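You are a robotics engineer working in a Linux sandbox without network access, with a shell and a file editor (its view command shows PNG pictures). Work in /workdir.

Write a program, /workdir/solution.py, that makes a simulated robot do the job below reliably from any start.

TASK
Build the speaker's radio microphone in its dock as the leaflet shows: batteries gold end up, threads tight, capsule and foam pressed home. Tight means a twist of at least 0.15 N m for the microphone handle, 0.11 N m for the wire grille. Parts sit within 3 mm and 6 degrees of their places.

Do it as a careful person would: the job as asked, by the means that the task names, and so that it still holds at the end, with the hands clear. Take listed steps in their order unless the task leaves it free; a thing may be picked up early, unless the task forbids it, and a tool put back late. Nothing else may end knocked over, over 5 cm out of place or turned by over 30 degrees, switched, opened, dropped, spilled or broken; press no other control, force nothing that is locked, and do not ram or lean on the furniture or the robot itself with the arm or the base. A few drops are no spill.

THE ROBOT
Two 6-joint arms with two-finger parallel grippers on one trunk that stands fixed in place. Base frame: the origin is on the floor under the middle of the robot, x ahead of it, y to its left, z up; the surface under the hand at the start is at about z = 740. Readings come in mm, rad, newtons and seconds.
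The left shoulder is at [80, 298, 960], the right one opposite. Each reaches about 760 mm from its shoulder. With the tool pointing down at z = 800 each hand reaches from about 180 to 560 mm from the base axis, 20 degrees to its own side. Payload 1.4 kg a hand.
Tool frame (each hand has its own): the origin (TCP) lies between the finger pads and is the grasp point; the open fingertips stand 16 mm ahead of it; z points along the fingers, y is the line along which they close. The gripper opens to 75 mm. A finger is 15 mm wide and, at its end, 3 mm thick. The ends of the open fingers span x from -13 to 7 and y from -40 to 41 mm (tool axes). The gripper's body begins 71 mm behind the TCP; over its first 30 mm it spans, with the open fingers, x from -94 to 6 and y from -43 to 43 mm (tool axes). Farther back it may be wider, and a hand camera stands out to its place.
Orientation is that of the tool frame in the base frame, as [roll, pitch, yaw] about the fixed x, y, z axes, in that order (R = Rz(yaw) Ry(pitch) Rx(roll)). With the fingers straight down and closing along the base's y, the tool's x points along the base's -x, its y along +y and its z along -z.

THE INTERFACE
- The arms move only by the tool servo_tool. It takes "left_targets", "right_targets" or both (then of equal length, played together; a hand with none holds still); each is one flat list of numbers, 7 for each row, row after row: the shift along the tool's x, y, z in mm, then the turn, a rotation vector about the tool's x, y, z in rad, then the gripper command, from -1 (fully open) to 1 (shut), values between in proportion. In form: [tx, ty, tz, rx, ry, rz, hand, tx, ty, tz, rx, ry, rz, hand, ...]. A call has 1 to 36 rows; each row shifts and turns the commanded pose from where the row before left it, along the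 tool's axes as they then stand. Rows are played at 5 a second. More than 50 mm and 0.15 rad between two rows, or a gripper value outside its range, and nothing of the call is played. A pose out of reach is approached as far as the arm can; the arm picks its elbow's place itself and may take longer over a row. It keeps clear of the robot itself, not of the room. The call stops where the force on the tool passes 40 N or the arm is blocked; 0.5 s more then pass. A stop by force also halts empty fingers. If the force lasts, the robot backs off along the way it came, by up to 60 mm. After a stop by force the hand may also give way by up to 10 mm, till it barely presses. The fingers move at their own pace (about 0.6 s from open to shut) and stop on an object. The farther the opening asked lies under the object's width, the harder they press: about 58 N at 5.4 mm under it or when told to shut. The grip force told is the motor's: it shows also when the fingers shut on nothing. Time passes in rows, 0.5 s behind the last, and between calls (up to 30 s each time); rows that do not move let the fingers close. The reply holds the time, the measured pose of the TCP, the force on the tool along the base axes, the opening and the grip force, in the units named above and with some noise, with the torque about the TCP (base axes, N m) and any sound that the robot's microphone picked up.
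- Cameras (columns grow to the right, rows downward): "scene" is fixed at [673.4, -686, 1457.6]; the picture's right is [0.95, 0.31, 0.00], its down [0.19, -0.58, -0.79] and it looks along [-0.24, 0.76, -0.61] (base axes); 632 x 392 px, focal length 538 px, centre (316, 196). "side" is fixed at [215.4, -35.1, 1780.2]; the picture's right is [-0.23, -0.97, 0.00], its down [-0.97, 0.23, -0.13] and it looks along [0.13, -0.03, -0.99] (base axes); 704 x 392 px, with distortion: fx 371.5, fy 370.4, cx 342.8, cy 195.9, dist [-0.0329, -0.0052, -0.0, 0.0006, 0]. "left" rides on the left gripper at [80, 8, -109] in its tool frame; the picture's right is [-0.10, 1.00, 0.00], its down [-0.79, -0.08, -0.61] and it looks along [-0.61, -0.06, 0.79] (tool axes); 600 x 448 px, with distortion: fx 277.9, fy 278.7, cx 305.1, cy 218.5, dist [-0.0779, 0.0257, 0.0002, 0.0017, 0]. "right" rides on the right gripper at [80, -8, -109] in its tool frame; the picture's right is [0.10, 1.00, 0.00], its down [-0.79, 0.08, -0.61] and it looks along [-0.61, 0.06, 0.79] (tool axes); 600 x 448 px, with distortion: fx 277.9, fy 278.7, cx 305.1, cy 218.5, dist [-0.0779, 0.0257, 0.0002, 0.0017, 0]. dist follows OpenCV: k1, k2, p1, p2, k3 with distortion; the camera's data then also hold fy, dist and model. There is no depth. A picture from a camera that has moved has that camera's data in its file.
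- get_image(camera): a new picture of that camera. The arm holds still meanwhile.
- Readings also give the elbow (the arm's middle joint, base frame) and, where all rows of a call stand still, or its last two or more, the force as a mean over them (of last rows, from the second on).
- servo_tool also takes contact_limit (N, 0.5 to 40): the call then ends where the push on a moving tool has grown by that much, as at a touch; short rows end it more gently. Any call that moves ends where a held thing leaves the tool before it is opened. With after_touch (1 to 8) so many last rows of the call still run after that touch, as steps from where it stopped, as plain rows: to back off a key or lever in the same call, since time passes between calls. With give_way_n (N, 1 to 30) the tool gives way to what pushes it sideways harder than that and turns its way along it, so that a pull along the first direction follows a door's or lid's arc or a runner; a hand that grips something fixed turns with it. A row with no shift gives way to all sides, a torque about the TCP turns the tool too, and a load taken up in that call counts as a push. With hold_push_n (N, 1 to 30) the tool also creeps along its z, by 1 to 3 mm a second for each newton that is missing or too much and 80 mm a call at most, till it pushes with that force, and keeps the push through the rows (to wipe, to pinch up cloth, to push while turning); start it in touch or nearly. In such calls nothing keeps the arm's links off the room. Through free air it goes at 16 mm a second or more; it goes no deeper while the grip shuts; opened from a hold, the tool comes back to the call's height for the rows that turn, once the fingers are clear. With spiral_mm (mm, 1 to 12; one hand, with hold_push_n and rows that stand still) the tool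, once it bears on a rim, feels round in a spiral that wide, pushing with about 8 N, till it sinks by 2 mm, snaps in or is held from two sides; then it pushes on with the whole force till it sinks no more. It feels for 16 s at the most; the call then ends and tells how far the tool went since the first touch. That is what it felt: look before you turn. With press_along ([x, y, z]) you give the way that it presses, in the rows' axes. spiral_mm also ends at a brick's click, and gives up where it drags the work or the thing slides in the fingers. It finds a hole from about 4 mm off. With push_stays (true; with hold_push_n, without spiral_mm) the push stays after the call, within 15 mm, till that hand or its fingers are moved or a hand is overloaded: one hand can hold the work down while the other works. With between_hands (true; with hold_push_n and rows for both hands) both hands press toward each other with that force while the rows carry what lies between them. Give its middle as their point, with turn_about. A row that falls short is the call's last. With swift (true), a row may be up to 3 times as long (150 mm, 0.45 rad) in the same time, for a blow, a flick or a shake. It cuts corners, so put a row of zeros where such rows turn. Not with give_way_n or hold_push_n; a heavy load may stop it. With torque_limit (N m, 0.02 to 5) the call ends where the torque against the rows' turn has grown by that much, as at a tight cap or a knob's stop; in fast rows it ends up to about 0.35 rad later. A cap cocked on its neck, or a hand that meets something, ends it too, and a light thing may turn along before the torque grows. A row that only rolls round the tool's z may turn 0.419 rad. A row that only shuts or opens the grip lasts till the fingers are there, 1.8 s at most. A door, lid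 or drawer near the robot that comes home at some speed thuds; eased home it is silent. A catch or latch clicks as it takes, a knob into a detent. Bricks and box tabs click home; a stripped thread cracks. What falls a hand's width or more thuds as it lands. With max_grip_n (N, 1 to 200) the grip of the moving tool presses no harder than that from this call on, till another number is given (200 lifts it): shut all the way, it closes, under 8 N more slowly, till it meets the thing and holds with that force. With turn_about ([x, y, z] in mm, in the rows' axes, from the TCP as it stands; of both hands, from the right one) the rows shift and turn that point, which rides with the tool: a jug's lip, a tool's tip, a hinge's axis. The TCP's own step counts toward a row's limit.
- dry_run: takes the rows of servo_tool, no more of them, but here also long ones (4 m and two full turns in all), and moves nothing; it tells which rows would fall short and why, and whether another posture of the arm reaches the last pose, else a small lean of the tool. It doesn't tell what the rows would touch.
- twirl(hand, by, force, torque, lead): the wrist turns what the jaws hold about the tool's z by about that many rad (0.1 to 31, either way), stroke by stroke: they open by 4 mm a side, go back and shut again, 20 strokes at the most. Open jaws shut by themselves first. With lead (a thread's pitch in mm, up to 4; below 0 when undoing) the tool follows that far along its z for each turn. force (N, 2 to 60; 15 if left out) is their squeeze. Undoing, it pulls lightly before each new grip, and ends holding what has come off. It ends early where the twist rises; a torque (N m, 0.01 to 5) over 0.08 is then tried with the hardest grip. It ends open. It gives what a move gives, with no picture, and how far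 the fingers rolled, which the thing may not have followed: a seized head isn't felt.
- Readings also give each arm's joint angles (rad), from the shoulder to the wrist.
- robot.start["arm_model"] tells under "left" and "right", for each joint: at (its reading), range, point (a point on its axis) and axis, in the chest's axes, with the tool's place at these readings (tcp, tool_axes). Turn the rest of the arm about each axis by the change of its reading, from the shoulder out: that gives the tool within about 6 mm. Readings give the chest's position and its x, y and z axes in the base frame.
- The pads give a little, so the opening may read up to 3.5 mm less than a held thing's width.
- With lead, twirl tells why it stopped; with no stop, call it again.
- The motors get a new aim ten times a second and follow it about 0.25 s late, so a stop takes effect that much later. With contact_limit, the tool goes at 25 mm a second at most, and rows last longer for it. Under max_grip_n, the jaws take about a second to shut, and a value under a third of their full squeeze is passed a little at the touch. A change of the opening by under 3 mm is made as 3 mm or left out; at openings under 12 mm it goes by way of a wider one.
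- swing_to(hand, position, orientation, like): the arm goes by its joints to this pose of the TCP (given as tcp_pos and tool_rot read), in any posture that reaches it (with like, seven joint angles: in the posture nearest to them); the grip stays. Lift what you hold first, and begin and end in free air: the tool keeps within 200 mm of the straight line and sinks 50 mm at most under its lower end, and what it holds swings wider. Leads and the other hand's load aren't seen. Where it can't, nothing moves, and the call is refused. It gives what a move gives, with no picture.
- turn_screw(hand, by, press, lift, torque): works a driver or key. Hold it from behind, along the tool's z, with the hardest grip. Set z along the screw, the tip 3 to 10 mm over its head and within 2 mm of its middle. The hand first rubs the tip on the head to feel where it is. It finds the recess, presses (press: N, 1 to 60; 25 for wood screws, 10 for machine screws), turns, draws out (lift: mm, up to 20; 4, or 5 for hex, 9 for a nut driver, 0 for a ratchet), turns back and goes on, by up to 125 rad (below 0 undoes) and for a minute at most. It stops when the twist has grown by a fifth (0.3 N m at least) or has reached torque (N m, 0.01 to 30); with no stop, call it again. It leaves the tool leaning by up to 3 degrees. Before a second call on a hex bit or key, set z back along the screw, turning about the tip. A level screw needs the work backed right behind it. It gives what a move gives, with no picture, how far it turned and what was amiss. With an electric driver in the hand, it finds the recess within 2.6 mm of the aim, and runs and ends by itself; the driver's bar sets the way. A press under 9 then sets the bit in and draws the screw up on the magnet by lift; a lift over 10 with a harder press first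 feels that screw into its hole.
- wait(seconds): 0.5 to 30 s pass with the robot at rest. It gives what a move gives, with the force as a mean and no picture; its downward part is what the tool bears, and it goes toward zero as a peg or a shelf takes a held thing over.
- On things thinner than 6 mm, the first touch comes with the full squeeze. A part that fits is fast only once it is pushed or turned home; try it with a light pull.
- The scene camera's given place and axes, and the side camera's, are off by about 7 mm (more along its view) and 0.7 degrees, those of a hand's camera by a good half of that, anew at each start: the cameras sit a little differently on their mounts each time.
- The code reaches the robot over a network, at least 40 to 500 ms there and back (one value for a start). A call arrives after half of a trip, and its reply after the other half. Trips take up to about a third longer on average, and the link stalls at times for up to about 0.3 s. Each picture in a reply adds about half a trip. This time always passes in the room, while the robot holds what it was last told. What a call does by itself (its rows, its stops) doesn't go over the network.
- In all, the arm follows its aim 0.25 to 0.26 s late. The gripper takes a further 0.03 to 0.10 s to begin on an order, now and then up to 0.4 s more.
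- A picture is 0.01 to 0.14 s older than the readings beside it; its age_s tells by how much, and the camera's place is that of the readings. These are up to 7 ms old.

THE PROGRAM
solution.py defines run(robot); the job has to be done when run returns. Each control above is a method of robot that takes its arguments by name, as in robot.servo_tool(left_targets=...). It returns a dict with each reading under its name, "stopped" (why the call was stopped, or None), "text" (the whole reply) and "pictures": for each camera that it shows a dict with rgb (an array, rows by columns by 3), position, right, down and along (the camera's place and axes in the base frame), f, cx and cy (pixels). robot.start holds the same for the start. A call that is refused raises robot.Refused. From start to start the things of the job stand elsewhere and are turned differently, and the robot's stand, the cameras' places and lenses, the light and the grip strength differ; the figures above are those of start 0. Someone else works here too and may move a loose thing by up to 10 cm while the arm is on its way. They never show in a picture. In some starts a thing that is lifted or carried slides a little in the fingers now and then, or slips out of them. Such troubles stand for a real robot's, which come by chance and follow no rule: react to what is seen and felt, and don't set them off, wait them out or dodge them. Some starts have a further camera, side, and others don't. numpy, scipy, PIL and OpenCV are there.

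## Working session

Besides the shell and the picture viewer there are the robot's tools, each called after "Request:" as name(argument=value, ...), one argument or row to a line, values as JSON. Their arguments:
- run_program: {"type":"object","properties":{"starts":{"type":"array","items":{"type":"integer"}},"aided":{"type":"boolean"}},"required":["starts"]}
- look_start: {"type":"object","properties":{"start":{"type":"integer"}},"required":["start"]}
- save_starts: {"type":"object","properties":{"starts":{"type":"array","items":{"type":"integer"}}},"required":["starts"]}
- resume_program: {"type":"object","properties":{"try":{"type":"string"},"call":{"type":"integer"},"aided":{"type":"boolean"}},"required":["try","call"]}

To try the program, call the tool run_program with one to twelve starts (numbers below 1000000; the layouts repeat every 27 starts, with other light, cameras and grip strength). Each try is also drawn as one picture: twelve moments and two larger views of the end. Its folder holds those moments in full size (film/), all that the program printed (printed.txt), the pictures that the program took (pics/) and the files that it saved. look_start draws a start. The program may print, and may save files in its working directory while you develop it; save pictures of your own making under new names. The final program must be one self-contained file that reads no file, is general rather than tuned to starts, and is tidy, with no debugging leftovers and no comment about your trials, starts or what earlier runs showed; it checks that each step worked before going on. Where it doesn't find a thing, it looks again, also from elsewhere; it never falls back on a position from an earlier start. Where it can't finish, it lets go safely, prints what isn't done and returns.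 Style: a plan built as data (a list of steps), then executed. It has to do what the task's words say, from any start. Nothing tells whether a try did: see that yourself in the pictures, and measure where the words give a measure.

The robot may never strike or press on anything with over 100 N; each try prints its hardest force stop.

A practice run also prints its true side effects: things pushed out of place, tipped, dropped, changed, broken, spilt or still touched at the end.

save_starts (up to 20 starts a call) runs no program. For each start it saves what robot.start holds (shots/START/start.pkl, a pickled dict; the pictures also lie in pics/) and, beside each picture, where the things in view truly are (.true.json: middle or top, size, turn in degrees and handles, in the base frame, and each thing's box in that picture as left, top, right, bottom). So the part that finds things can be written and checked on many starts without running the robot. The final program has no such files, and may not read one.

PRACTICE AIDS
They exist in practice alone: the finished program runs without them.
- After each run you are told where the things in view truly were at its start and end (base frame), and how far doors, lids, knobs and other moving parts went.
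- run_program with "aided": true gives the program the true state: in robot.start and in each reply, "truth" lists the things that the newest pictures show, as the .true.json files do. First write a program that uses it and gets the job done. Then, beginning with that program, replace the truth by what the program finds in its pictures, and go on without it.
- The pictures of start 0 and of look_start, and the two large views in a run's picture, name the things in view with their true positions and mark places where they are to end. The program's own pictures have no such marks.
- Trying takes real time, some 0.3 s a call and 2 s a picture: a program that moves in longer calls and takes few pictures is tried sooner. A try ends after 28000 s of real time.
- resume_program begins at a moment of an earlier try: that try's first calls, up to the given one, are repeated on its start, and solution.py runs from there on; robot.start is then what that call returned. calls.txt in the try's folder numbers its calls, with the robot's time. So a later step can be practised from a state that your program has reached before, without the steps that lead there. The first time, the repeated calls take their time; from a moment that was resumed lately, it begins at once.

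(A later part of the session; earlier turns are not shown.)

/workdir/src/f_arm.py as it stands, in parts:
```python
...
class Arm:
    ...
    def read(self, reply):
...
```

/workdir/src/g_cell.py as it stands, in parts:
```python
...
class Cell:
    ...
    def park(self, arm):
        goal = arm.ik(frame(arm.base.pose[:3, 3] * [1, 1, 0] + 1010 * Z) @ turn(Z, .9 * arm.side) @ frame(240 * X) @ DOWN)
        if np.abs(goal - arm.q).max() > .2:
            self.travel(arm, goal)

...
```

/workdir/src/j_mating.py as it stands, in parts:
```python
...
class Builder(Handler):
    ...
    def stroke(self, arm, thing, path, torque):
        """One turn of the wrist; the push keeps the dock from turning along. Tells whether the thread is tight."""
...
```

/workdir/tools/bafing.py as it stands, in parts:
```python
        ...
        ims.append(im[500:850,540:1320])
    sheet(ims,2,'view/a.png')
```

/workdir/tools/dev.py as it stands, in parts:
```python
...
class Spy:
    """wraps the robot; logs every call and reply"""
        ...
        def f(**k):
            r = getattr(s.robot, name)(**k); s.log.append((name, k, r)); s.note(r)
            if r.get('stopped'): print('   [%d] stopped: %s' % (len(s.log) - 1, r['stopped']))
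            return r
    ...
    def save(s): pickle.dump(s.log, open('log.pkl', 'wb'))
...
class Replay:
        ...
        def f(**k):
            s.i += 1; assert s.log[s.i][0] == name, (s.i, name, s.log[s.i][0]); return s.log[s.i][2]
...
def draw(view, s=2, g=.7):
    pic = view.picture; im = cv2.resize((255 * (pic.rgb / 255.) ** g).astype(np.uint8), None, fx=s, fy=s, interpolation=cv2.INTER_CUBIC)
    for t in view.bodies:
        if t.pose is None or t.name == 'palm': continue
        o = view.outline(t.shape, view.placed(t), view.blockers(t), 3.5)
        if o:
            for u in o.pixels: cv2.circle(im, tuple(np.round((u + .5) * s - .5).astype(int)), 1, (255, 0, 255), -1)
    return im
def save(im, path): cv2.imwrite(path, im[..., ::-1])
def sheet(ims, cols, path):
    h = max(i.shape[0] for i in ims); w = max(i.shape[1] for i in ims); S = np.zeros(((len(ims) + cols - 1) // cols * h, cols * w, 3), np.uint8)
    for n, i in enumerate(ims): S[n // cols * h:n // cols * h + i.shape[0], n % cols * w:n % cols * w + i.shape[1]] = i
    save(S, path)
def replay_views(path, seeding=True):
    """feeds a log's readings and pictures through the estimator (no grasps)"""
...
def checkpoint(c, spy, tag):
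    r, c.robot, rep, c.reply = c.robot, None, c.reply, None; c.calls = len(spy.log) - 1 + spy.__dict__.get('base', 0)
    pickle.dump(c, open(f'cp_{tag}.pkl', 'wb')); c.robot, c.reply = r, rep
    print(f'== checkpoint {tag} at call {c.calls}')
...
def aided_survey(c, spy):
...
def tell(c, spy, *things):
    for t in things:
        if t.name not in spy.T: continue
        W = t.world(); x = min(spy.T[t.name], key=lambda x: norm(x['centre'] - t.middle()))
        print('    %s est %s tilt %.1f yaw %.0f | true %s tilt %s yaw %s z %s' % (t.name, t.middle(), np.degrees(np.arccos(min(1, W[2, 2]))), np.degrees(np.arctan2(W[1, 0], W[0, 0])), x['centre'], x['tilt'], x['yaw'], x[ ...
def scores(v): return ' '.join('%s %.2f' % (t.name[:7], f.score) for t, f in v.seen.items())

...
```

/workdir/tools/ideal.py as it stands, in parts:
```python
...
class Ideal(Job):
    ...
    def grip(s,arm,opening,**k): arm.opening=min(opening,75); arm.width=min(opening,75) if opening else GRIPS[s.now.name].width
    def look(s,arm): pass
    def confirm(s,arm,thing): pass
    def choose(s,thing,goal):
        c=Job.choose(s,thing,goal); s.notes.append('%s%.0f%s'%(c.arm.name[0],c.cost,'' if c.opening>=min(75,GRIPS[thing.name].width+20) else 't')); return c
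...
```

View /workdir/start0/pics/000_scene.png

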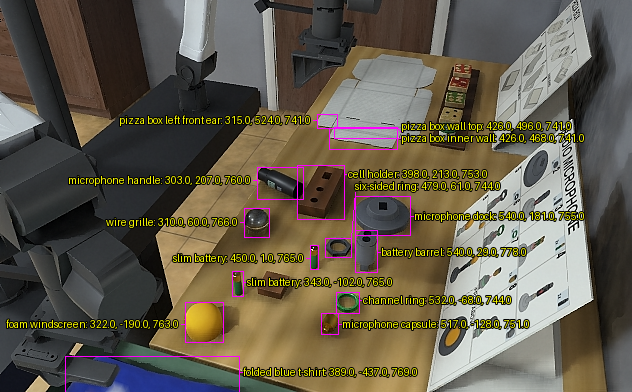

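```bash
cd /workdir && python3 - <<'E'
s=open('tools/ideal.py').read()
s=s.replace("    def look(s,arm): pass\n","    def look(s,arm): pass\n    def stroke(s,*a): return True\n")
open('tools/ideal.py','w').write(s)
E
cat > tools/aided.py <<'E'
exec(open('/workdir/tools/dev.py').read())
import traceback
class Aided(Job):
    def confirm(s, arm, thing):
        v = s.look(arm); f = v.seen.get(thing)
        print('  [%d] %s %s: %s w%.0f' % (len(s.robot.log) - 1 + s.robot.__dict__.get('base', 0), arm.name[0], thing.name, f and '%.2f/%d' % (f.score, f.count), arm.width), end=''); tell(s, s.robot, thing)
        return v
mic.Aided = Aided; Aided.__module__ = 'mic'
def run(robot):
    sys.stdout = open('out.txt', 'w', buffering=1)
    spy = Spy(robot); c = Aided(spy)
    try:
        aided_survey(c, spy); checkpoint(c, spy, 'survey')
        for i, (step, thing) in enumerate(zip(PLAN, c.things)):
            c.do(step, thing); checkpoint(c, spy, str(i))
        for a in c.arms: c.park(a)
    except Exception: print(traceback.format_exc()[-900:])
    finally: spy.save()
E
echo "exec(open('/workdir/tools/aided.py').read())" > solution.py
python3 tools/ideal.py 2>&1 | cut -c1-260
```

```text
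0 [347. -24.] r398 doc:l1 bar:l2 bat:l1 bat:r1 han:l6>(41) six:l3 cha:r3 cap:l5 gri:r2>(41) foa:r1 4s ['capsule holder']
1 [432. 141.] r405 doc:r5 bar:l1 bat:r4 bat:r4 han:r4>(41) six:l12>l3 cha:r10>l3 cap:l13t gri:r9>l2>(41) foa:r6 4s ['cell holder']
2 [548.  -9.] r568 doc:l2 bar:l4 bat:l4 bat:l4 han:l3>(13) six:r7 cha:r7 cap:l13>r4>!!no hand can press the capsule gri:!!no hand can take the grille foa:r7>!!the right arm has no clear way 4s 
3 [344.  78.] r361 doc:r1 bar:l1 bat:r1 bat:l1 han:l5>(41) six:l3 cha:l7 cap:l4 gri:r5>(41) foa:r3 4s ['cell holder']
4 [ 396. -153.] r366 doc:l1 bar:l4 bat:l4 bat:r1 han:l4>(41) six:r3 cha:r5 cap:r6 gri:r2>(41) foa:r2 4s 
5 [ 348. -109.] r346 doc:r1 bar:l1 bat:l4 bat:l2 han:r3>(41) six:l4 cha:r4 cap:l4 gri:r1>(41) foa:r1 4s 
6 [386. 193.] r343 doc:l1 bar:l1 bat:l9>l1 bat:l1 han:l11>l3>(41) six:r11>l3 cha:r12>l3 cap:l4 gri:l2>(41) foa:l6 8s ['cell holder']
7 [348. -64.] r372 doc:l1 bar:l1 bat:r1 bat:r1 han:l4>(40) six:r3 cha:r3 cap:l4 gri:r1>(40) foa:r1 6s 
8 [370. 103.] r368 doc:l1 bar:l1 bat:l1 bat:l1 han:l6>(41) six:l3 cha:r12>!!the channel ring cannot be put there as it is held cap:r13>l4 gri:l1>(41) foa:l3 3s 
9 [369. -75.] r382 doc:r1 bar:l1 bat:r1 bat:r2 han:l7>(41) six:l4 cha:r3 cap:r10t gri:r1>(41) foa:r1 4s 
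10 [425. 305.] r365 doc: bar:l1 bat:l1 bat:l1 han:r6>(41) six:l3 cha:l3 cap:r12>l4 gri:l1>(41) foa:l1 3s ['capsule holder']
11 [ 350. -119.] r342 doc:l1 bar:l1 bat:l1 bat:l1 han:l3>(41) six:l4 cha:r7 cap:!!no hand can take the capsule gri:r1>(41) foa:r3 4s ['capsule holder']
12 [342. -58.] r372 doc: bar:l1 bat:r1 bat:r1 han:r12>r4>(41) six:l3 cha:l3 cap:r6 gri:r1>(41) foa:r1 4s ['capsule holder']
13 [349. 125.] r338 doc:l1 bar:l1 bat:l1 bat:l1 han:r3>(41) six:l3 cha:l4 cap:r6 gri:l1>(41) foa:r3 4s ['cell holder']
14 [351. 249.] r296 doc:l1 bar:l1 bat:l1 bat:l1 han:l7>(41) six:l7 cha:l3 cap:l12>l5 gri:l5>(41) foa:l1 4s ['cell holder']
15 [452. 288.] r392 doc:l1 bar:l1 bat:l1 bat:r8>l1 han:l6>(41) six:l4 cha:l3 cap:l8 gri:l1>(41) foa:l1 3s 
16 [ 375. -111.] r367 doc:r1 bar:r1 bat:r1 bat:r1 han:l8>(41) six:r3 cha:r3 cap:l6 gri:r1>(41) foa:r1 4s 
17 [ 290. -187.] r256 doc:r1 bar:l1 bat:l2 bat:r1 han:l11>r3>(42) six:r4 cha:r3 cap:r12t gri:r3>(42) foa:r1 8s ['capsule holder']
18 [346. -81.] r360 doc:l1 bar:l1 bat:l1 bat:l1 han:l14>l7>(41) six:l3 cha:r3 cap:r12>l6 gri:r3>(41) foa:r1 6s 
19 [ 396. -228.] r344 doc:r1 bar:r1 bat:l8>r1 bat:l9>r1 han:l5>(41) six:r7 cha:r3 cap:l5 gri:r9>r1>(41) foa:r1 4s ['capsule holder']
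20 [329. -25.] r385 doc:l1 bar:l3 bat:l1 bat:l1 han:l3>(40) six:r4 cha:l4 cap:r8 gri:r1>(40) foa:r1 5s 
21 [340.  55.] r372 doc:l1 bar:l1 bat:l1 bat:l1 han:r5>(41) six:!!no hand can take the six-sided ring cha:r3 cap:l12>r6 gri:l1>(41) foa:l1 4s 
22 [384. -56.] r406 doc: bar:l2 bat:r1 bat:r1 han:r3>(41) six:l4 cha:r4 cap:r9 gri:r1>(41) foa:r2 4s 
23 [ 335. -103.] r339 doc:r1 bar:r1 bat:r1 bat:l1 han:l3>(41) six:l4 cha:r3 cap:r4 gri:r2>(41) foa:r1 4s 
24 [238.  -2.] r347 doc: bar:l1 bat:r1 bat:r1 han:r4>(41) six:l3 cha:r4 cap:r11t gri:r2>(41) foa:r1 5s 
25 [ 574. -103.] r551 doc:l5 bar:l11>r3 bat:r4 bat:r4 han:r5>(18) six:l14>r7 cha:r7 cap:r4>!!no hand can press the capsule gri:!!no hand can take the grille foa:r6>!!no hand can press the foam 2s ['capsule holder']
26 [453.  72.] r455 doc:l1 bar:l1 bat:l2 bat:l1 han:l4>(41) six:l3 cha:l3 cap:l5 gri:l3>(29) foa:l2 3s 
```

Request:
run_program(
  starts=[0,1,3,4],
  aided=true,
)

```text
start 0: the program ran to its end; ended at 94 s after 56 calls; force stops 0; side effects: none; picture: runs/025_start0/film.png
truly, at the start (base frame, mm): microphone dock middle [540.0, 181.0, 755.0], turned -76.0 degrees; battery barrel middle [540.0, 29.0, 778.0], turned 96.0 degrees; slim battery middle [343.0, -102.0, 765.0], turned -70.0 degrees; slim battery middle [450.0, 1.0, 765.0], turned -135.0 degrees; six-sided ring middle [479.0, 61.0, 744.0], turned -8.0 degrees; channel ring middle [532.0, -68.0, 744.0], turned -72.0 degrees; microphone handle middle [303.0, 207.0, 760.0], turned -19.0 degrees; microphone capsule middle [517.0, -128.0, 751.0], turned -98.0 degrees; wire grille middle [310.0, 60.0, 766.0], turned -78.0 degrees; foam windscreen middle [322.0, -190.0, 763.0], turned -180.0 degrees; folded blue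 t-shirt middle [389.0, -437.0, 769.0], turned -89.0 degrees; folded blue t-shirt middle [385.0, -435.0, 749.0], turned -91.0 degrees; cell holder middle [398.0, 213.0, 753.0], turned -90.0 degrees; pizza box inner wall middle [426.0, 468.0, 741.0], turned to 0.0 degrees (shut 90.0, open 0.0); pizza box wall top middle [426.0, 496.0, 741.0], turned to -0.0 degrees (shut 90.0, open 0.0); pizza box left front ear middle [315.0, 524.0, 741.0], turned to -0.0 degrees (shut 90.0, open 0.0)
truly, at the end (base frame, mm): microphone dock middle [422.0, -175.0, 755.0], turned -76.0 degrees; battery barrel middle [541.0, 31.0, 779.0], turned 97.0 degrees; slim battery middle [343.0, -102.0, 765.0], turned -70.0 degrees; slim battery middle [450.0, 1.0, 765.0], turned -135.0 degrees; six-sided ring middle [479.0, 61.0, 744.0], turned -8.0 degrees; channel ring middle [532.0, -68.0, 744.0], turned -72.0 degrees; microphone handle middle [303.0, 207.0, 760.0], turned -19.0 degrees; microphone capsule middle [517.0, -128.0, 751.0], turned -98.0 degrees; wire grille middle [310.0, 60.0, 766.0], turned -78.0 degrees; foam windscreen middle [322.0, -190.0, 763.0], turned -180.0 degrees; capsule holder middle [398.0, -72.0, 748.0], turned -90.0 degrees; cell holder middle [398.0, 213.0, 753.0], turned -90.0 degrees; leaflet middle [786.0, 9.0, 873.0], turned -90.0 degrees; pizza box left front ear middle [315.0, 524.0, 741.0], turned to -0.0 degrees (shut 90.0, open 0.0); pizza box left side middle [315.0, 641.0, 741.0], turned to 0.0 degrees (shut 90.0, open 0.0); pizza box wall top middle [426.0, 496.0, 741.0], turned to -0.0 degrees (shut 90.0, open 0.0)
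truly, parts that move: pizza box inner wall turns from 90 (shut) to 0 (open) degrees: 0 at the start, 0 to 0 on the way, 0 at the end; pizza box wall top turns from 90 (shut) to 0 (open) degrees: -0 at the start, -0 to -0 on the way, -0 at the end; pizza box left front ear turns from 90 (shut) to 0 (open) degrees: -0 at the start, -0 to -0 on the way, -0 at the end; pizza box left side turns from 90 (shut) to 0 (open) degrees: 0 at the start, 0 to 0 on the way, 0 at the end; pizza box front wall turns from 90 (shut) to 0 (open) degrees: -0 at the start, -0 to -0 on the way, -0 at the end

start 1: the program ran to its end; ended at 50 s after 35 calls; force stops 0; side effects: rm dock is still touched; picture: runs/025_start1/film.png
truly, at the start (base frame, mm): microphone dock middle [669.0, -142.0, 755.0], turned -149.0 degrees; battery barrel middle [555.0, 180.0, 778.0], turned -165.0 degrees; slim battery middle [394.0, -258.0, 765.0], turned 100.0 degrees; slim battery middle [550.0, -275.0, 765.0], turned 34.0 degrees; six-sided ring middle [649.0, 67.0, 744.0], turned -90.0 degrees; channel ring middle [514.0, -145.0, 744.0], turned 77.0 degrees; microphone handle middle [438.0, -104.0, 760.0], turned 70.0 degrees; microphone capsule middle [419.0, 59.0, 751.0], turned 176.0 degrees; wire grille middle [496.0, -307.0, 766.0], turned 2.0 degrees; foam windscreen middle [681.0, -325.0, 763.0], turned -81.0 degrees; pizza box left front ear middle [415.0, 374.0, 741.0], turned to -0.0 degrees (shut 90.0, open 0.0); pizza box left side middle [415.0, 491.0, 741.0], turned to 0.0 degrees (shut 90.0, open 0.0); capsule holder middle [498.0, -222.0, 748.0], turned -90.0 degrees; pizza box front wall middle [526.0, 374.0, 741.0], turned to -0.0 degrees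 (shut 90.0, open 0.0); pizza box left back ear middle [415.0, 607.0, 741.0], turned to 0.0 degrees (shut 90.0, open 0.0); pizza box wall top middle [526.0, 346.0, 741.0], turned to -0.0 degrees (shut 90.0, open 0.0)
truly, at the end (base frame, mm): microphone dock middle [684.0, -76.0, 755.0], turned -148.0 degrees; battery barrel middle [555.0, 180.0, 778.0], turned -165.0 degrees; slim battery middle [394.0, -258.0, 765.0], turned 100.0 degrees; slim battery middle [550.0, -275.0, 765.0], turned 34.0 degrees; six-sided ring middle [649.0, 67.0, 744.0], turned -90.0 degrees; channel ring middle [514.0, -145.0, 744.0], turned 77.0 degrees; microphone handle middle [438.0, -104.0, 760.0], turned 70.0 degrees; microphone capsule middle [419.0, 59.0, 751.0], turned 176.0 degrees; wire grille middle [496.0, -307.0, 766.0], turned 2.0 degrees; foam windscreen middle [681.0, -325.0, 763.0], turned -81.0 degrees; capsule holder middle [498.0, -222.0, 748.0], turned -90.0 degrees; leaflet middle [899.0, -96.0, 873.0], turned -83.0 degrees; cell holder middle [498.0, 63.0, 753.0], turned -90.0 degrees; pizza box left side middle [415.0, 491.0, 741.0], turned to 0.0 degrees (shut 90.0, open 0.0); pizza box left front ear middle [415.0, 374.0, 741.0], turned to -0.0 degrees (shut 90.0, open 0.0); pizza box left back ear middle [415.0, 607.0, 741.0], turned to 0.0 degrees (shut 90.0, open 0.0)
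truly, parts that move: pizza box left front ear turns from 90 (shut) to 0 (open) degrees: -0 at the start, -0 to -0 on the way, -0 at the end; pizza box left side turns from 90 (shut) to 0 (open) degrees: 0 at the start, 0 to 0 on the way, 0 at the end; pizza box front wall turns from 90 (shut) to 0 (open) degrees: -0 at the start, -0 to -0 on the way, -0 at the end; pizza box left back ear turns from 90 (shut) to 0 (open) degrees: 0 at the start, 0 to 0 on the way, 0 at the end; pizza box wall top turns from 90 (shut) to 0 (open) degrees: -0 at the start, -0 to -0 on the way, -0 at the end; pizza box inner wall turns from 90 (shut) to 0 (open) degrees: 0 at the start, 0 to 0 on the way, 0 at the end; pizza box right front ear turns from 90 (shut) to 0 (open) degrees: -0 at the start, -0 to -0 on the way, -0 at the end

start 3: the program ran to its end; ended at 361 s after 211 calls; force stops 0; side effects: none; picture: runs/025_start3/film.png
truly, at the start (base frame, mm): microphone dock middle [453.0, -104.0, 755.0], turned -95.0 degrees; battery barrel middle [524.0, 99.0, 778.0], turned -72.0 degrees; slim battery middle [306.0, -145.0, 765.0], turned 48.0 degrees; slim battery middle [333.0, 187.0, 765.0], turned 20.0 degrees; six-sided ring middle [552.0, 178.0, 744.0], turned 111.0 degrees; channel ring middle [614.0, 73.0, 744.0], turned -170.0 degrees; microphone handle middle [318.0, -66.0, 760.0], turned 19.0 degrees; microphone capsule middle [510.0, 30.0, 751.0], turned -73.0 degrees; wire grille middle [621.0, -174.0, 766.0], turned -179.0 degrees; foam windscreen middle [495.0, -268.0, 763.0], turned -55.0 degrees; pizza box left front ear middle [315.0, 374.0, 741.0], turned to -0.0 degrees (shut 90.0, open 0.0); pizza box left side middle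 [315.0, 491.0, 741.0], turned to 0.0 degrees (shut 90.0, open 0.0); pizza box front wall middle [426.0, 374.0, 741.0], turned to -0.0 degrees (shut 90.0, open 0.0); pizza box middle [426.0, 491.0, 741.0], turned 0.0 degrees; pizza box wall top middle [426.0, 346.0, 741.0], turned to -0.0 degrees (shut 90.0, open 0.0); capsule holder middle [398.0, -222.0, 748.0], turned -90.0 degrees
truly, at the end (base frame, mm): microphone dock middle [407.0, -129.0, 755.0], turned 0.0 degrees; battery barrel middle [407.0, -129.0, 788.0], turned 178.0 degrees; slim battery middle [416.0, -129.0, 813.0], turned -61.0 degrees; slim battery middle [400.0, -128.0, 813.0], turned 108.0 degrees; six-sided ring middle [412.0, -135.0, 916.0], turned 30.0 degrees; channel ring middle [614.0, 73.0, 744.0], turned -170.0 degrees; microphone handle middle [407.0, -129.0, 867.0], turned 136.0 degrees; microphone capsule middle [510.0, 30.0, 751.0], turned -73.0 degrees; wire grille middle [621.0, -174.0, 766.0], turned -179.0 degrees; foam windscreen middle [495.0, -268.0, 763.0], turned -55.0 degrees; capsule holder middle [398.0, -222.0, 748.0], turned -90.0 degrees; cell holder middle [398.0, 63.0, 753.0], turned -90.0 degrees; folded blue t-shirt middle [389.0, -587.0, 769.0], turned -89.0 degrees; folded blue t-shirt middle [385.0, -585.0, 749.0], turned -91.0 degrees; leaflet middle [802.0, -84.0, 873.0], turned -99.0 degrees
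truly, parts that move: pizza box left front ear turns from 90 (shut) to 0 (open) degrees: -0 at the start, -0 to -0 on the way, -0 at the end; pizza box left side turns from 90 (shut) to 0 (open) degrees: 0 at the start, 0 to 0 on the way, 0 at the end; pizza box front wall turns from 90 (shut) to 0 (open) degrees: -0 at the start, -0 to -0 on the way, -0 at the end; pizza box wall top turns from 90 (shut) to 0 (open) degrees: -0 at the start, -0 to -0 on the way, -0 at the end; pizza box left back ear turns from 90 (shut) to 0 (open) degrees: 0 at the start, 0 to 0 on the way, 0 at the end; pizza box inner wall turns from 90 (shut) to 0 (open) degrees: 0 at the start, 0 to 0 on the way, 0 at the end; pizza box right front ear turns from 90 (shut) to 0 (open) degrees: -0 at the start, -0 to -0 on the way, -0 at the end

start 4: the program ran to its end; ended at 333 s after 184 calls; force stops 0; side effects: none; picture: runs/025_start4/film.png
truly, at the start (base frame, mm): microphone dock middle [445.0, 105.0, 755.0], turned 48.0 degrees; battery barrel middle [373.0, 247.0, 778.0], turned 11.0 degrees; slim battery middle [241.0, 347.0, 765.0], turned 112.0 degrees; slim battery middle [311.0, 23.0, 765.0], turned 101.0 degrees; six-sided ring middle [283.0, 88.0, 744.0], turned -131.0 degrees; channel ring middle [214.0, 172.0, 744.0], turned 46.0 degrees; microphone handle middle [485.0, 281.0, 760.0], turned -6.0 degrees; microphone capsule middle [388.0, -64.0, 751.0], turned 21.0 degrees; wire grille middle [551.0, -174.0, 766.0], turned -55.0 degrees; foam windscreen middle [215.0, -20.0, 763.0], turned 146.0 degrees; capsule holder middle [298.0, -72.0, 748.0], turned -90.0 degrees; cell holder middle [298.0, 213.0, 753.0], turned -90.0 degrees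; pizza box inner wall middle [326.0, 468.0, 741.0], turned to 0.0 degrees (shut 90.0, open 0.0); pizza box wall top middle [326.0, 496.0, 741.0], turned to -0.0 degrees (shut 90.0, open 0.0); pizza box front wall middle [326.0, 524.0, 741.0], turned to -0.0 degrees (shut 90.0, open 0.0); pizza box right front ear middle [438.0, 524.0, 741.0], turned to -0.0 degrees (shut 90.0, open 0.0)
truly, at the end (base frame, mm): microphone dock middle [397.0, -151.0, 755.0], turned 150.0 degrees; battery barrel middle [397.0, -151.0, 788.0], turned -32.0 degrees; slim battery middle [391.0, -147.0, 813.0], turned 13.0 degrees; slim battery middle [403.0, -156.0, 813.0], turned 60.0 degrees; six-sided ring middle [458.0, -96.0, 744.0], turned 35.0 degrees; channel ring middle [214.0, 172.0, 744.0], turned 46.0 degrees; microphone handle middle [397.0, -151.0, 867.0], turned 178.0 degrees; microphone capsule middle [388.0, -64.0, 751.0], turned 21.0 degrees; wire grille middle [551.0, -174.0, 766.0], turned -55.0 degrees; foam windscreen middle [215.0, -20.0, 763.0], turned 146.0 degrees; pizza box left front ear middle [215.0, 524.0, 741.0], turned to -0.0 degrees (shut 90.0, open 0.0); pizza box wall top middle [326.0, 496.0, 741.0], turned to -0.0 degrees (shut 90.0, open 0.0); pizza box inner wall middle [326.0, 468.0, 741.0], turned to 0.0 degrees (shut 90.0, open 0.0); pizza box front wall middle [326.0, 524.0, 741.0], turned to -0.0 degrees (shut 90.0, open 0.0); pizza box left side middle [215.0, 641.0, 741.0], turned to 0.0 degrees (shut 90.0, open 0.0); pizza box middle [326.0, 641.0, 741.0], turned 0.0 degrees
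truly, parts that move: pizza box inner wall turns from 90 (shut) to 0 (open) degrees: 0 at the start, 0 to 0 on the way, 0 at the end; pizza box wall top turns from 90 (shut) to 0 (open) degrees: -0 at the start, -0 to -0 on the way, -0 at the end; pizza box front wall turns from 90 (shut) to 0 (open) degrees: -0 at the start, -0 to -0 on the way, -0 at the end; pizza box right front ear turns from 90 (shut) to 0 (open) degrees: -0 at the start, -0 to -0 on the way, -0 at the end; pizza box left front ear turns from 90 (shut) to 0 (open) degrees: -0 at the start, -0 to -0 on the way, -0 at the end; pizza box left side turns from 90 (shut) to 0 (open) degrees: 0 at the start, 0 to 0 on the way, 0 at the end
```

```bash
cd /workdir; for s in 0 1 3 4; do echo "=== $s"; cut -c1-190 runs/025_start$s/out.txt; done
```

```text
=== 0
== checkpoint survey at call 28
  [30] l dock: 0.66/521 w75    dock est [538.1 181.1 754.8] tilt 0.1 yaw -76 | true [540.0, 181.0, 755.0] tilt 0 yaw -76.0 z [740.0, 770.0]
  [39] l dock: 0.72/438 w61    dock est [535.5 184.8 791.6] tilt 0.8 yaw -75 | true [537.0, 184.0, 791.0] tilt 0 yaw -76.0 z [776.0, 807.0]
  [41] l dock: 0.73/439 w61    dock est [ 412.  -175.9  797.4] tilt 0.9 yaw -75 | true [413.0, -176.0, 798.0] tilt 1 yaw -76.0 z [781.0, 814.0]
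  [48] l dock: 0.73/324 w75    dock est [ 420.5 -175.   754.8] tilt 0.1 yaw -75 | true [422.0, -175.0, 755.0] tilt 0 yaw -76.0 z [740.0, 770.0]
== checkpoint 0 at call 48
  [51] r barrel: 0.18/220 w58    barrel est [538.3  29.1 778.3] tilt 0.1 yaw 96 | true [540.0, 29.0, 778.0] tilt 0 yaw 96.0 z [740.0, 817.0]
Traceback (most recent call last):
  File "<string>", line 15, in run
  File "/workdir/src/k_job.py", line 29, in do
    arm = self.place(thing, self.named(step.host), frame(step.seat))
  File "/workdir/src/j_mating.py", line 61, in place
    arm = self.fetch(thing, Goal(raised(host.world() @ seat, rest), rise))
  File "/workdir/src/i_handling.py", line 277, in fetch
    self.pick(choice.arm, thing, choice.grasp, choice.opening)
    ~~~~~~~~~^^^^^^^^^^^^^^^^^^^^^^^^^^^^^^^^^^^^^^^^^^^^^^^^^
  File "/workdir/src/i_handling.py", line 228, in pick
    self.come_down(arm, goal)
    ~~~~~~~~~~~~~~^^^^^^^^^^^
  File "/workdir/src/i_handling.py", line 212, in come_down
    raise Setback(f'something is in the way of the {arm.name} hand')
mic.Setback: something is in the way of the right hand

=== 1
== checkpoint survey at call 28
  [30] r dock: 0.14/422 w75    dock est [ 668.2 -141.3  754.6] tilt 0.2 yaw -148 | true [684.0, -76.0, 755.0] tilt 0 yaw -148.0 z [740.0, 770.0]
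Traceback (most recent call last):
  File "<string>", line 15, in run
  File "/workdir/src/k_job.py", line 26, in do
    self.set_down(self.fetch(thing, Goal(site, 40)), site)
                  ~~~~~~~~~~^^^^^^^^^^^^^^^^^^^^^^^
  File "/workdir/src/i_handling.py", line 277, in fetch
    self.pick(choice.arm, thing, choice.grasp, choice.opening)
    ~~~~~~~~~^^^^^^^^^^^^^^^^^^^^^^^^^^^^^^^^^^^^^^^^^^^^^^^^^
  File "/workdir/src/i_handling.py", line 228, in pick
    self.come_down(arm, goal)
    ~~~~~~~~~~~~~~^^^^^^^^^^^
  File "/workdir/src/i_handling.py", line 212, in come_down
    raise Setback(f'something is in the way of the {arm.name} hand')
mic.Setback: something is in the way of the right hand

=== 3
== checkpoint survey at call 28
  [30] r dock: 0.67/517 w75    dock est [ 451.7 -104.4  754.7] tilt 0.3 yaw -94 | true [453.0, -104.0, 755.0] tilt 0 yaw -95.0 z [740.0, 770.0]
  [37] r dock: 0.72/538 w61    dock est [ 452.6 -107.2  793.3] tilt 0.6 yaw -96 | true [453.0, -108.0, 792.0] tilt 1 yaw -96.0 z [776.0, 808.0]
  [39] r dock: 0.65/541 w61    dock est [ 408.5 -128.4  797.4] tilt 1.5 yaw -0 | true [410.0, -128.0, 797.0] tilt 2 yaw 0.0 z [779.0, 814.0]
  [46] r dock: 0.71/502 w75    dock est [ 404.9 -130.2  754.9] tilt 0.1 yaw 0 | true [407.0, -129.0, 755.0] tilt 0 yaw 0.0 z [740.0, 770.0]
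== checkpoint 0 at call 46
  [49] l barrel: 0.77/273 w58    barrel est [521.   98.7 778.3] tilt 0.1 yaw -72 | true [524.0, 99.0, 778.0] tilt 0 yaw -72.0 z [740.0, 817.0]
  [55] l barrel: 0.69/270 w35    barrel est [520.4  99.7 823.3] tilt 0.2 yaw -71 | true [525.0, 100.0, 823.0] tilt 0 yaw -70.0 z [784.0, 861.0]
  [57] l barrel: 0.72/268 w35    barrel est [ 404.8 -128.   825.4] tilt 0.8 yaw -179 | true [406.0, -127.0, 824.0] tilt 1 yaw -179.0 z [786.0, 863.0]
  [61] l barrel: 0.74/272 w35    barrel est [ 403.3 -128.2  821.5] tilt 0.4 yaw -180 | true [404.0, -127.0, 820.0] tilt 1 yaw -180.0 z [782.0, 859.0]
  [65] l barrel: 0.72/271 w35    barrel est [ 401.  -126.8  818.8] tilt 0.7 yaw -179 | true [402.0, -125.0, 818.0] tilt 0 yaw -180.0 z [779.0, 856.0]
  [69] l barrel: 0.72/266 w35    barrel est [ 411.5 -140.9  828.8] tilt 3.6 yaw -180 | true [412.0, -137.0, 828.0] tilt 4 yaw -179.0 z [788.0, 868.0]
  [76] l barrel: 0.72/245 w35    barrel est [ 396.6 -123.6  809. ] tilt 2.2 yaw -179 | true [405.0, -127.0, 822.0] tilt 1 yaw -179.0 z [783.0, 861.0]
  [80] l barrel: 0.72/274 w35    barrel est [ 403.8 -126.2  812.7] tilt 0.5 yaw -179 | true [401.0, -123.0, 809.0] tilt 1 yaw -179.0 z [771.0, 848.0]
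  [84] l barrel: 0.68/271 w35    barrel est [ 404.8 -129.8  810.5] tilt 0.6 yaw -179 | true [404.0, -127.0, 809.0] tilt 0 yaw -180.0 z [771.0, 848.0]
  [90] l barrel: 0.78/237 w50    barrel est [ 406.1 -131.4  787.8] tilt 0.2 yaw -179 | true [407.0, -128.0, 788.0] tilt 0 yaw -180.0 z [749.0, 826.0]
== checkpoint 1 at call 90
  [93] r battery: 0.72/84 w35    battery est [ 304.1 -148.5  765.3] tilt 0.1 yaw 48 | true [306.0, -145.0, 765.0] tilt 0 yaw 48.0 z [740.0, 790.0]
  [99] r battery: 0.68/69 w13    battery est [ 304.1 -147.8  806.7] tilt 0.9 yaw 48 | true [306.0, -145.0, 806.0] tilt 1 yaw 48.0 z [780.0, 831.0]
  [101] r battery: 0.76/68 w13    battery est [ 412.6 -126.4  869.7] tilt 0.1 yaw -59 | true [415.0, -124.0, 869.0] tilt 1 yaw -59.0 z [844.0, 894.0]
  [103] r battery: 0.72/70 w13    battery est [ 411.7 -129.1  857.7] tilt 0.4 yaw -59 | true [413.0, -127.0, 857.0] tilt 1 yaw -59.0 z [832.0, 883.0]
  [110] r battery: 0.72/39 w21    battery est [ 413.3 -130.1  813.3] tilt 0.4 yaw -60 | true [415.0, -129.0, 813.0] tilt 0 yaw -61.0 z [788.0, 839.0]
== checkpoint 2 at call 110
  [112] r battery: 0.61/79 w35    battery est [329.4 187.8 765. ] tilt 0.1 yaw 20 | true [333.0, 187.0, 765.0] tilt 0 yaw 20.0 z [740.0, 790.0]
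  [119] r battery: 0.74/69 w13    battery est [329.  184.5 799.9] tilt 0.7 yaw 20 | true [331.0, 182.0, 800.0] tilt 0 yaw 20.0 z [775.0, 825.0]
  [121] r battery: 0.79/67 w13    battery est [ 399.  -130.   869.5] tilt 0.2 yaw 106 | true [401.0, -128.0, 869.0] tilt 1 yaw 106.0 z [844.0, 894.0]
  [123] r battery: 0.78/66 w13    battery est [ 398.4 -130.4  858.5] tilt 0.2 yaw 105 | true [400.0, -129.0, 859.0] tilt 1 yaw 106.0 z [833.0, 884.0]
  [129] r battery: 0.55/39 w21    battery est [ 397.4 -130.6  813.4] tilt 0.5 yaw 105 | true [400.0, -129.0, 813.0] tilt 0 yaw 105.0 z [788.0, 839.0]
== checkpoint 3 at call 129
  [132] l handle: 0.70/179 w60    handle est [315.5 -67.3 759.6] tilt 89.9 yaw -161 | true [318.0, -66.0, 760.0] tilt 89 yaw 19.0 z [739.0, 780.0]
  [138] l handle: 0.62/172 w38    handle est [316.  -68.6 798.4] tilt 92.5 yaw 20 | true [318.0, -67.0, 799.0] tilt 89 yaw 75.0 z [778.0, 819.0]
  [140] l handle: 0.59/165 w38    handle est [ 402.6 -127.6  904.8] tilt 0.5 yaw -30 | true [403.0, -124.0, 905.0] tilt 2 yaw 151.0 z [852.0, 959.0]
  [144] l handle: 0.57/166 w38    handle est [ 404.7 -129.3  895.2] tilt 0.2 yaw -29 | true [405.0, -126.0, 896.0] tilt 3 yaw 151.0 z [842.0, 949.0]
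  [147] l handle: 0.58/166 w38    handle est [ 405.3 -130.3  883.9] tilt 0.4 yaw -29 | true [406.0, -127.0, 884.0] tilt 3 yaw 151.0 z [831.0, 938.0]
  [153] l handle: 0.78/241 w52    handle est [ 405.4 -130.9  870.5] tilt 1.4 yaw -29 | true [407.0, -129.0, 871.0] tilt 0 yaw 151.0 z [819.0, 924.0]
  [156] r handle: 0.67/204 w52    handle est [ 405.3 -130.4  870.8] tilt 0.9 yaw -29 | true [407.0, -129.0, 871.0] tilt 0 yaw 151.0 z [819.0, 924.0]
   [178] stopped: stopped in row 4 (right hand): the torque grew by the amount asked; the commanded pose is now the measured one
   [184] stopped: stopped in row 3 (right hand): the torque grew by the amount asked; the commanded pose is now the measured one
  [191] r handle: 0.67/203 w52    handle est [ 405.7 -130.4  867.6] tilt 0.3 yaw -29 | true [407.0, -129.0, 867.0] tilt 0 yaw 136.0 z [815.0, 920.0]
== checkpoint 4 at call 191
  [194] l six-sided ring: 0.85/207 w66    six-sided ring est [550.1 179.6 744. ] tilt 0.2 yaw 111 | true [552.0, 178.0, 744.0] tilt 0 yaw 111.0 z [740.0, 749.0]
  [200] l six-sided ring: 0.63/193 w40    six-sided ring est [546.2 181.7 778.6] tilt 1.0 yaw 111 | true [550.0, 181.0, 778.0] tilt 0 yaw 111.0 z [773.0, 782.0]
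  [202] l six-sided ring: 0.58/191 w40    six-sided ring est [ 405.7 -128.2  939.7] tilt 2.4 yaw 31 | true [411.0, -132.0, 936.0] tilt 2 yaw 31.0 z [930.0, 941.0]
  [206] l six-sided ring: 0.53/192 w40    six-sided ring est [ 405.1 -131.   930. ] tilt 0.2 yaw 31 | true [410.0, -135.0, 926.0] tilt 1 yaw 31.0 z [921.0, 931.0]
   [211] stopped: stopped in row 1 (left hand): the held thing left the tool; the commanded pose is now the measured one
File "/workdir/src/k_job.py", line 29, in do
    arm = self.place(thing, self.named(step.host), frame(step.seat))
  File "/workdir/src/j_mating.py", line 64, in place
    self.insert(arm, host, seat)
    ~~~~~~~~~~~^^^^^^^^^^^^^^^^^
  File "/workdir/src/j_mating.py", line 44, in insert
    self.line_up(arm, lambda: tool(mouth + 5))
    ~~~~~~~~~~~~^^^^^^^^^^^^^^^^^^^^^^^^^^^^^^
  File "/workdir/src/j_mating.py", line 23, in line_up
    self.settle(arm, goal(), 1.3, 2)
    ~~~~~~~~~~~^^^^^^^^^^^^^^^^^^^^^
  File "/workdir/src/g_cell.py", line 63, in settle
    self.follow(arm, [arm.reach(goal)])
    ~~~~~~~~~~~^^^^^^^^^^^^^^^^^^^^^^^^
  File "/workdir/src/g_cell.py", line 49, in follow
    raise Setback(f'the {arm.name} arm was stopped: {stopped}')
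mic.Setback: the left arm was stopped: stopped in row 1 (left hand): the held thing left the tool; the commanded pose is now the measured one

=== 4
== checkpoint survey at call 28
  [30] r dock: 0.72/548 w75    dock est [443.7 106.7 754.5] tilt 0.2 yaw 48 | true [445.0, 105.0, 755.0] tilt 0 yaw 48.0 z [740.0, 770.0]
  [36] r dock: 0.76/592 w61    dock est [445.2 103.2 794.4] tilt 0.6 yaw 48 | true [445.0, 102.0, 794.0] tilt 1 yaw 48.0 z [778.0, 810.0]
  [38] r dock: 0.72/593 w61    dock est [ 408.4 -141.7  796.4] tilt 4.0 yaw 150 | true [408.0, -142.0, 796.0] tilt 4 yaw 150.0 z [776.0, 816.0]
  [44] r dock: 0.78/525 w75    dock est [ 396.  -151.1  754.9] tilt 0.1 yaw 150 | true [397.0, -151.0, 755.0] tilt 0 yaw 150.0 z [740.0, 770.0]
== checkpoint 0 at call 44
  [47] l barrel: 0.83/190 w58    barrel est [371.5 248.6 778.3] tilt 0.1 yaw 11 | true [373.0, 247.0, 778.0] tilt 0 yaw 11.0 z [740.0, 817.0]
  [52] l barrel: 0.76/212 w35    barrel est [371.5 248.7 830.2] tilt 1.3 yaw 11 | true [373.0, 247.0, 830.0] tilt 0 yaw 11.0 z [791.0, 869.0]
  [54] l barrel: 0.69/214 w35    barrel est [ 393.8 -150.8  824. ] tilt 0.5 yaw -30 | true [394.0, -152.0, 823.0] tilt 1 yaw -30.0 z [785.0, 862.0]
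  [58] l barrel: 0.72/214 w35    barrel est [ 395.9 -150.8  811.7] tilt 0.3 yaw -30 | true [396.0, -152.0, 811.0] tilt 1 yaw -30.0 z [772.0, 850.0]
  [60] l barrel: 0.71/215 w35    barrel est [ 395.7 -150.7  812.8] tilt 0.3 yaw -30 | true [396.0, -152.0, 812.0] tilt 1 yaw -30.0 z [773.0, 851.0]
  [67] l barrel: 0.71/215 w35    barrel est [ 395.9 -150.1  812.9] tilt 0.6 yaw -30 | true [397.0, -151.0, 812.0] tilt 0 yaw -30.0 z [774.0, 851.0]
  [75] l barrel: 0.74/173 w50    barrel est [ 395.8 -151.1  787.7] tilt 0.2 yaw -30 | true [397.0, -151.0, 788.0] tilt 0 yaw -30.0 z [749.0, 826.0]
== checkpoint 1 at call 75
  [77] l battery: 0.74/61 w35    battery est [238.9 348.8 765. ] tilt 0.0 yaw 112 | true [241.0, 347.0, 765.0] tilt 0 yaw 112.0 z [740.0, 790.0]
  [82] l battery: 0.78/65 w13    battery est [242.3 346.  806. ] tilt 1.3 yaw 113 | true [244.0, 345.0, 806.0] tilt 2 yaw 112.0 z [780.0, 831.0]
  [84] l battery: 0.81/62 w13    battery est [ 387.2 -149.7  869.4] tilt 0.8 yaw 14 | true [388.0, -150.0, 870.0] tilt 0 yaw 13.0 z [844.0, 895.0]
  [87] l battery: 0.76/63 w13    battery est [ 388.7 -147.8  855.5] tilt 0.4 yaw 15 | true [389.0, -148.0, 856.0] tilt 0 yaw 14.0 z [830.0, 881.0]
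  [93] l battery: 0.79/36 w21    battery est [ 389.1 -146.5  813.3] tilt 0.4 yaw 15 | true [390.0, -147.0, 813.0] tilt 0 yaw 14.0 z [788.0, 839.0]
== checkpoint 2 at call 93
  [96] r battery: 0.79/87 w35    battery est [310.1  23.2 764.9] tilt 0.1 yaw 101 | true [311.0, 23.0, 765.0] tilt 0 yaw 101.0 z [740.0, 790.0]
  [101] r battery: 0.90/73 w13    battery est [310.5  25.2 803.6] tilt 0.4 yaw 101 | true [312.0, 25.0, 804.0] tilt 0 yaw 103.0 z [778.0, 829.0]
  [103] r battery: 0.92/72 w13    battery est [ 404.1 -159.3  870.1] tilt 0.3 yaw 60 | true [405.0, -160.0, 870.0] tilt 1 yaw 61.0 z [845.0, 896.0]
  [105] r battery: 0.90/72 w13    battery est [ 403.4 -155.5  857.5] tilt 0.2 yaw 59 | true [404.0, -156.0, 858.0] tilt 1 yaw 61.0 z [832.0, 883.0]
  [112] r battery: 0.75/41 w21    battery est [ 402.7 -154.7  813. ] tilt 0.4 yaw 60 | true [403.0, -155.0, 813.0] tilt 0 yaw 62.0 z [788.0, 839.0]
== checkpoint 3 at call 112
  [115] l handle: 0.63/245 w60    handle est [484.3 282.2 759.2] tilt 89.7 yaw 174 | true [485.0, 281.0, 760.0] tilt 89 yaw -6.0 z [739.0, 780.0]
  [120] l handle: 0.65/249 w38    handle est [483.1 281.2 809.3] tilt 88.9 yaw -175 | true [483.0, 279.0, 808.0] tilt 89 yaw -62.0 z [788.0, 829.0]
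  [122] l handle: 0.61/247 w38    handle est [ 395.6 -151.5  908. ] tilt 0.2 yaw 14 | true [397.0, -152.0, 907.0] tilt 0 yaw -167.0 z [855.0, 960.0]
  [125] l handle: 0.62/247 w38    handle est [ 396.5 -150.6  895.7] tilt 0.1 yaw 15 | true [398.0, -151.0, 894.0] tilt 0 yaw -167.0 z [842.0, 947.0]
  [129] l handle: 0.57/248 w38    handle est [ 396.8 -152.   885.2] tilt 0.6 yaw 14 | true [398.0, -152.0, 885.0] tilt 1 yaw -167.0 z [832.0, 937.0]
  [132] l handle: 0.61/248 w38    handle est [ 396.5 -150.6  884. ] tilt 0.1 yaw 15 | true [398.0, -151.0, 883.0] tilt 0 yaw -167.0 z [830.0, 936.0]
  [138] l handle: 0.79/170 w52    handle est [ 396.3 -150.7  871.3] tilt 0.2 yaw 15 | true [397.0, -151.0, 871.0] tilt 0 yaw -167.0 z [819.0, 924.0]
  [141] r handle: 0.77/210 w52    handle est [ 396.6 -150.7  870.9] tilt 0.1 yaw 15 | true [397.0, -151.0, 871.0] tilt 0 yaw -167.0 z [819.0, 924.0]
   [167] stopped: stopped in row 3 (right hand): the torque grew by the amount asked; the commanded pose is now the measured one
  [174] r handle: 0.75/215 w52    handle est [ 396.3 -151.4  867.5] tilt 0.4 yaw 14 | true [397.0, -151.0, 867.0] tilt 0 yaw 178.0 z [815.0, 920.0]
== checkpoint 4 at call 174
  [176] r six-sided ring: 0.84/222 w66    six-sided ring est [281.2  88.6 744.1] tilt 0.2 yaw -131 | true [283.0, 88.0, 744.0] tilt 0 yaw -131.0 z [740.0, 749.0]
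  [183] r six-sided ring: 0.74/235 w42    six-sided ring est [282.1  89.9 783.2] tilt 1.6 yaw -131 | true [283.0, 90.0, 783.0] tilt 0 yaw -131.0 z [778.0, 787.0]
   [184] stopped: stopped in row 16 (right hand): the held thing left the tool; the commanded pose is now the measured one
, line 15, in run
  File "/workdir/src/k_job.py", line 29, in do
    arm = self.place(thing, self.named(step.host), frame(step.seat))
  File "/workdir/src/j_mating.py", line 63, in place
    seat = seats[self.carry(arm, raised(host.world() @ seats, rest), rise)]
                 ~~~~~~~~~~^^^^^^^^^^^^^^^^^^^^^^^^^^^^^^^^^^^^^^^^^^^^^^^
  File "/workdir/src/i_handling.py", line 251, in carry
    self.travel(arm, arm.reach(raised(T[i], rise)))
    ~~~~~~~~~~~^^^^^^^^^^^^^^^^^^^^^^^^^^^^^^^^^^^^
  File "/workdir/src/g_cell.py", line 124, in travel
    self.follow(arm, self.route(arm, goal))
    ~~~~~~~~~~~^^^^^^^^^^^^^^^^^^^^^^^^^^^^
  File "/workdir/src/g_cell.py", line 49, in follow
    raise Setback(f'the {arm.name} arm was stopped: {stopped}')
mic.Setback: the right arm was stopped: stopped in row 16 (right hand): the held thing left the tool; the commanded pose is now the measured one
```

```bash
cd /workdir && ls runs/025_start0 runs/025_start0/pics | head -60; cat > /tmp/v.py <<'E'
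exec(open('/workdir/tools/dev.py').read())
ims=[]
for c,v,r in replay_views('runs/025_start0/log.pkl'):
    a=v.camera.parent
    print(a.name,scores(v),np.degrees(a.errors[:6])); ims.append(draw(v,1))
sheet(ims[:12],3,'view/a.png'); sheet(ims[12:],3,'view/b.png')
E
python3 /tmp/v.py
```

```text
runs/025_start0:
calls.txt
cp_0.pkl
cp_survey.pkl
film
film.png
log.pkl
out.txt
pics
printed.txt
solution.py

runs/025_start0/pics:
000_left.json
000_left.png
000_right.json
000_right.png
000_scene.json
000_scene.png
000_side.json
000_side.png
005_left.json
005_left.png
007_left.json
007_left.png
010_left.json
010_left.png
012_left.json
012_left.png
015_left.json
015_left.png
017_left.json
017_left.png
021_right.json
021_right.png
023_right.json
023_right.png
026_right.json
026_right.png
028_right.json
028_right.png
031_right.json
031_right.png
033_right.json
033_right.png
038_left.json
038_left.png
048_left.json
048_left.png
051_left.json
051_left.png
059_left.json
059_left.png
064_right.json
064_right.png
left cell ho 0.56 handle 0.51 dock 0.83 barrel 0.68 grille 0.75 six-sid 0.80 battery 0.78 battery 0.92 channel 0.63 capsule 0.68 [-0.3  0.1 -0.1  2.5 -1.4  2.6]
left dock 0.69 barrel 0.71 six-sid 0.78 [-0.4  0.1 -0.1  2.5 -1.7  2.2]
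left cell ho 0.86 dock 0.69 barrel 0.67 grille 0.85 foam 0.94 six-sid 0.82 battery 0.86 battery 0.76 channel 0.67 capsule 0.63 [-0.5  0.4  0.   2.8 -1.8  2.1]
left dock 0.64 barrel 0.69 foam 0.77 capsule 0.78 battery 0.88 battery 0.78 six-sid 0.84 channel 0.77 capsule 0.76 [-0.4  0.7 -0.1  2.3 -2.   2.1]
left cell ho 0.64 dock 0.66 grille 0.58 barrel 0.73 foam 0.80 capsule 0.83 battery 0.82 battery 0.92 six-sid 0.84 capsule 0.73 [-0.5  0.6  0.   2.3 -2.   2.1]
left cell ho 0.67 handle 0.50 dock 0.70 grille 0.62 foam 0.76 capsule 0.88 battery 0.83 battery 0.81 channel 0.68 capsule 0.78 [-0.5  0.7  0.1  2.2 -2.   2. ]
right cell ho 0.67 foam 0.95 dock 0.78 capsule 0.85 grille 0.85 battery 0.85 battery 0.89 six-sid 0.89 [ 0.5  0.2  0.1  2.2 -1.1 -5.4]
right capsule 0.82 channel 0.97 [-0.   0.3  0.   2.2 -0.9 -6.2]
right cell ho 0.83 dock 0.82 handle 0.91 barrel 0.79 capsule 0.81 battery 0.88 grille 0.90 battery 0.89 six-sid 0.91 capsule 0.80 channel 0.96 [-0.2  1.   0.2  2.8 -1.  -6.5]
right cell ho 0.67 handle 0.75 dock 0.76 barrel 0.76 capsule 0.70 battery 0.85 six-sid 0.92 channel 0.93 capsule 0.78 [-0.3  1.1  0.3  2.6 -1.  -6.6]
right cell ho 0.77 handle 0.80 dock 0.73 barrel 0.78 grille 0.71 capsule 0.79 battery 0.80 battery 0.89 channel 0.92 capsule 0.83 [-0.3  1.1  0.3  2.5 -1.1 -6.7]
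right cell ho 0.72 handle 0.55 foam 0.95 dock 0.74 barrel 0.86 grille 0.75 capsule 0.81 battery 0.88 battery 0.82 six-sid 0.87 capsule 0.81 [-0.3  1.   0.5  2.4 -1.1 -6.7]
left cell ho 0.77 dock 0.66 barrel 0.74 six-sid 0.88 battery 0.87 capsule 0.85 foam 0.91 battery 0.77 [-0.7  0.7 -0.2  2.6 -2.1  2. ]
left cell ho 0.77 dock 0.04 barrel 0.84 six-sid 0.81 battery 0.87 capsule 0.87 foam 0.90 battery 0.68 [-0.7  0.7 -0.2  2.5 -2.   2. ]
left foam 0.77 channel 0.88 capsule 0.65 [-0.6  0.8 -0.4  2.6 -2.   2.1]
left foam 0.89 capsule 0.75 [-0.7  0.8 -0.4  2.6 -2.   2.1]
right cell ho 0.10 dock 0.03 barrel 0.18 capsule 0.53 six-sid 0.60 foam 0.75 channel 0.13 battery 0.80 capsule 0.63 [-0.4  1.  -0.7  3.7 -1.  -6.7]
```

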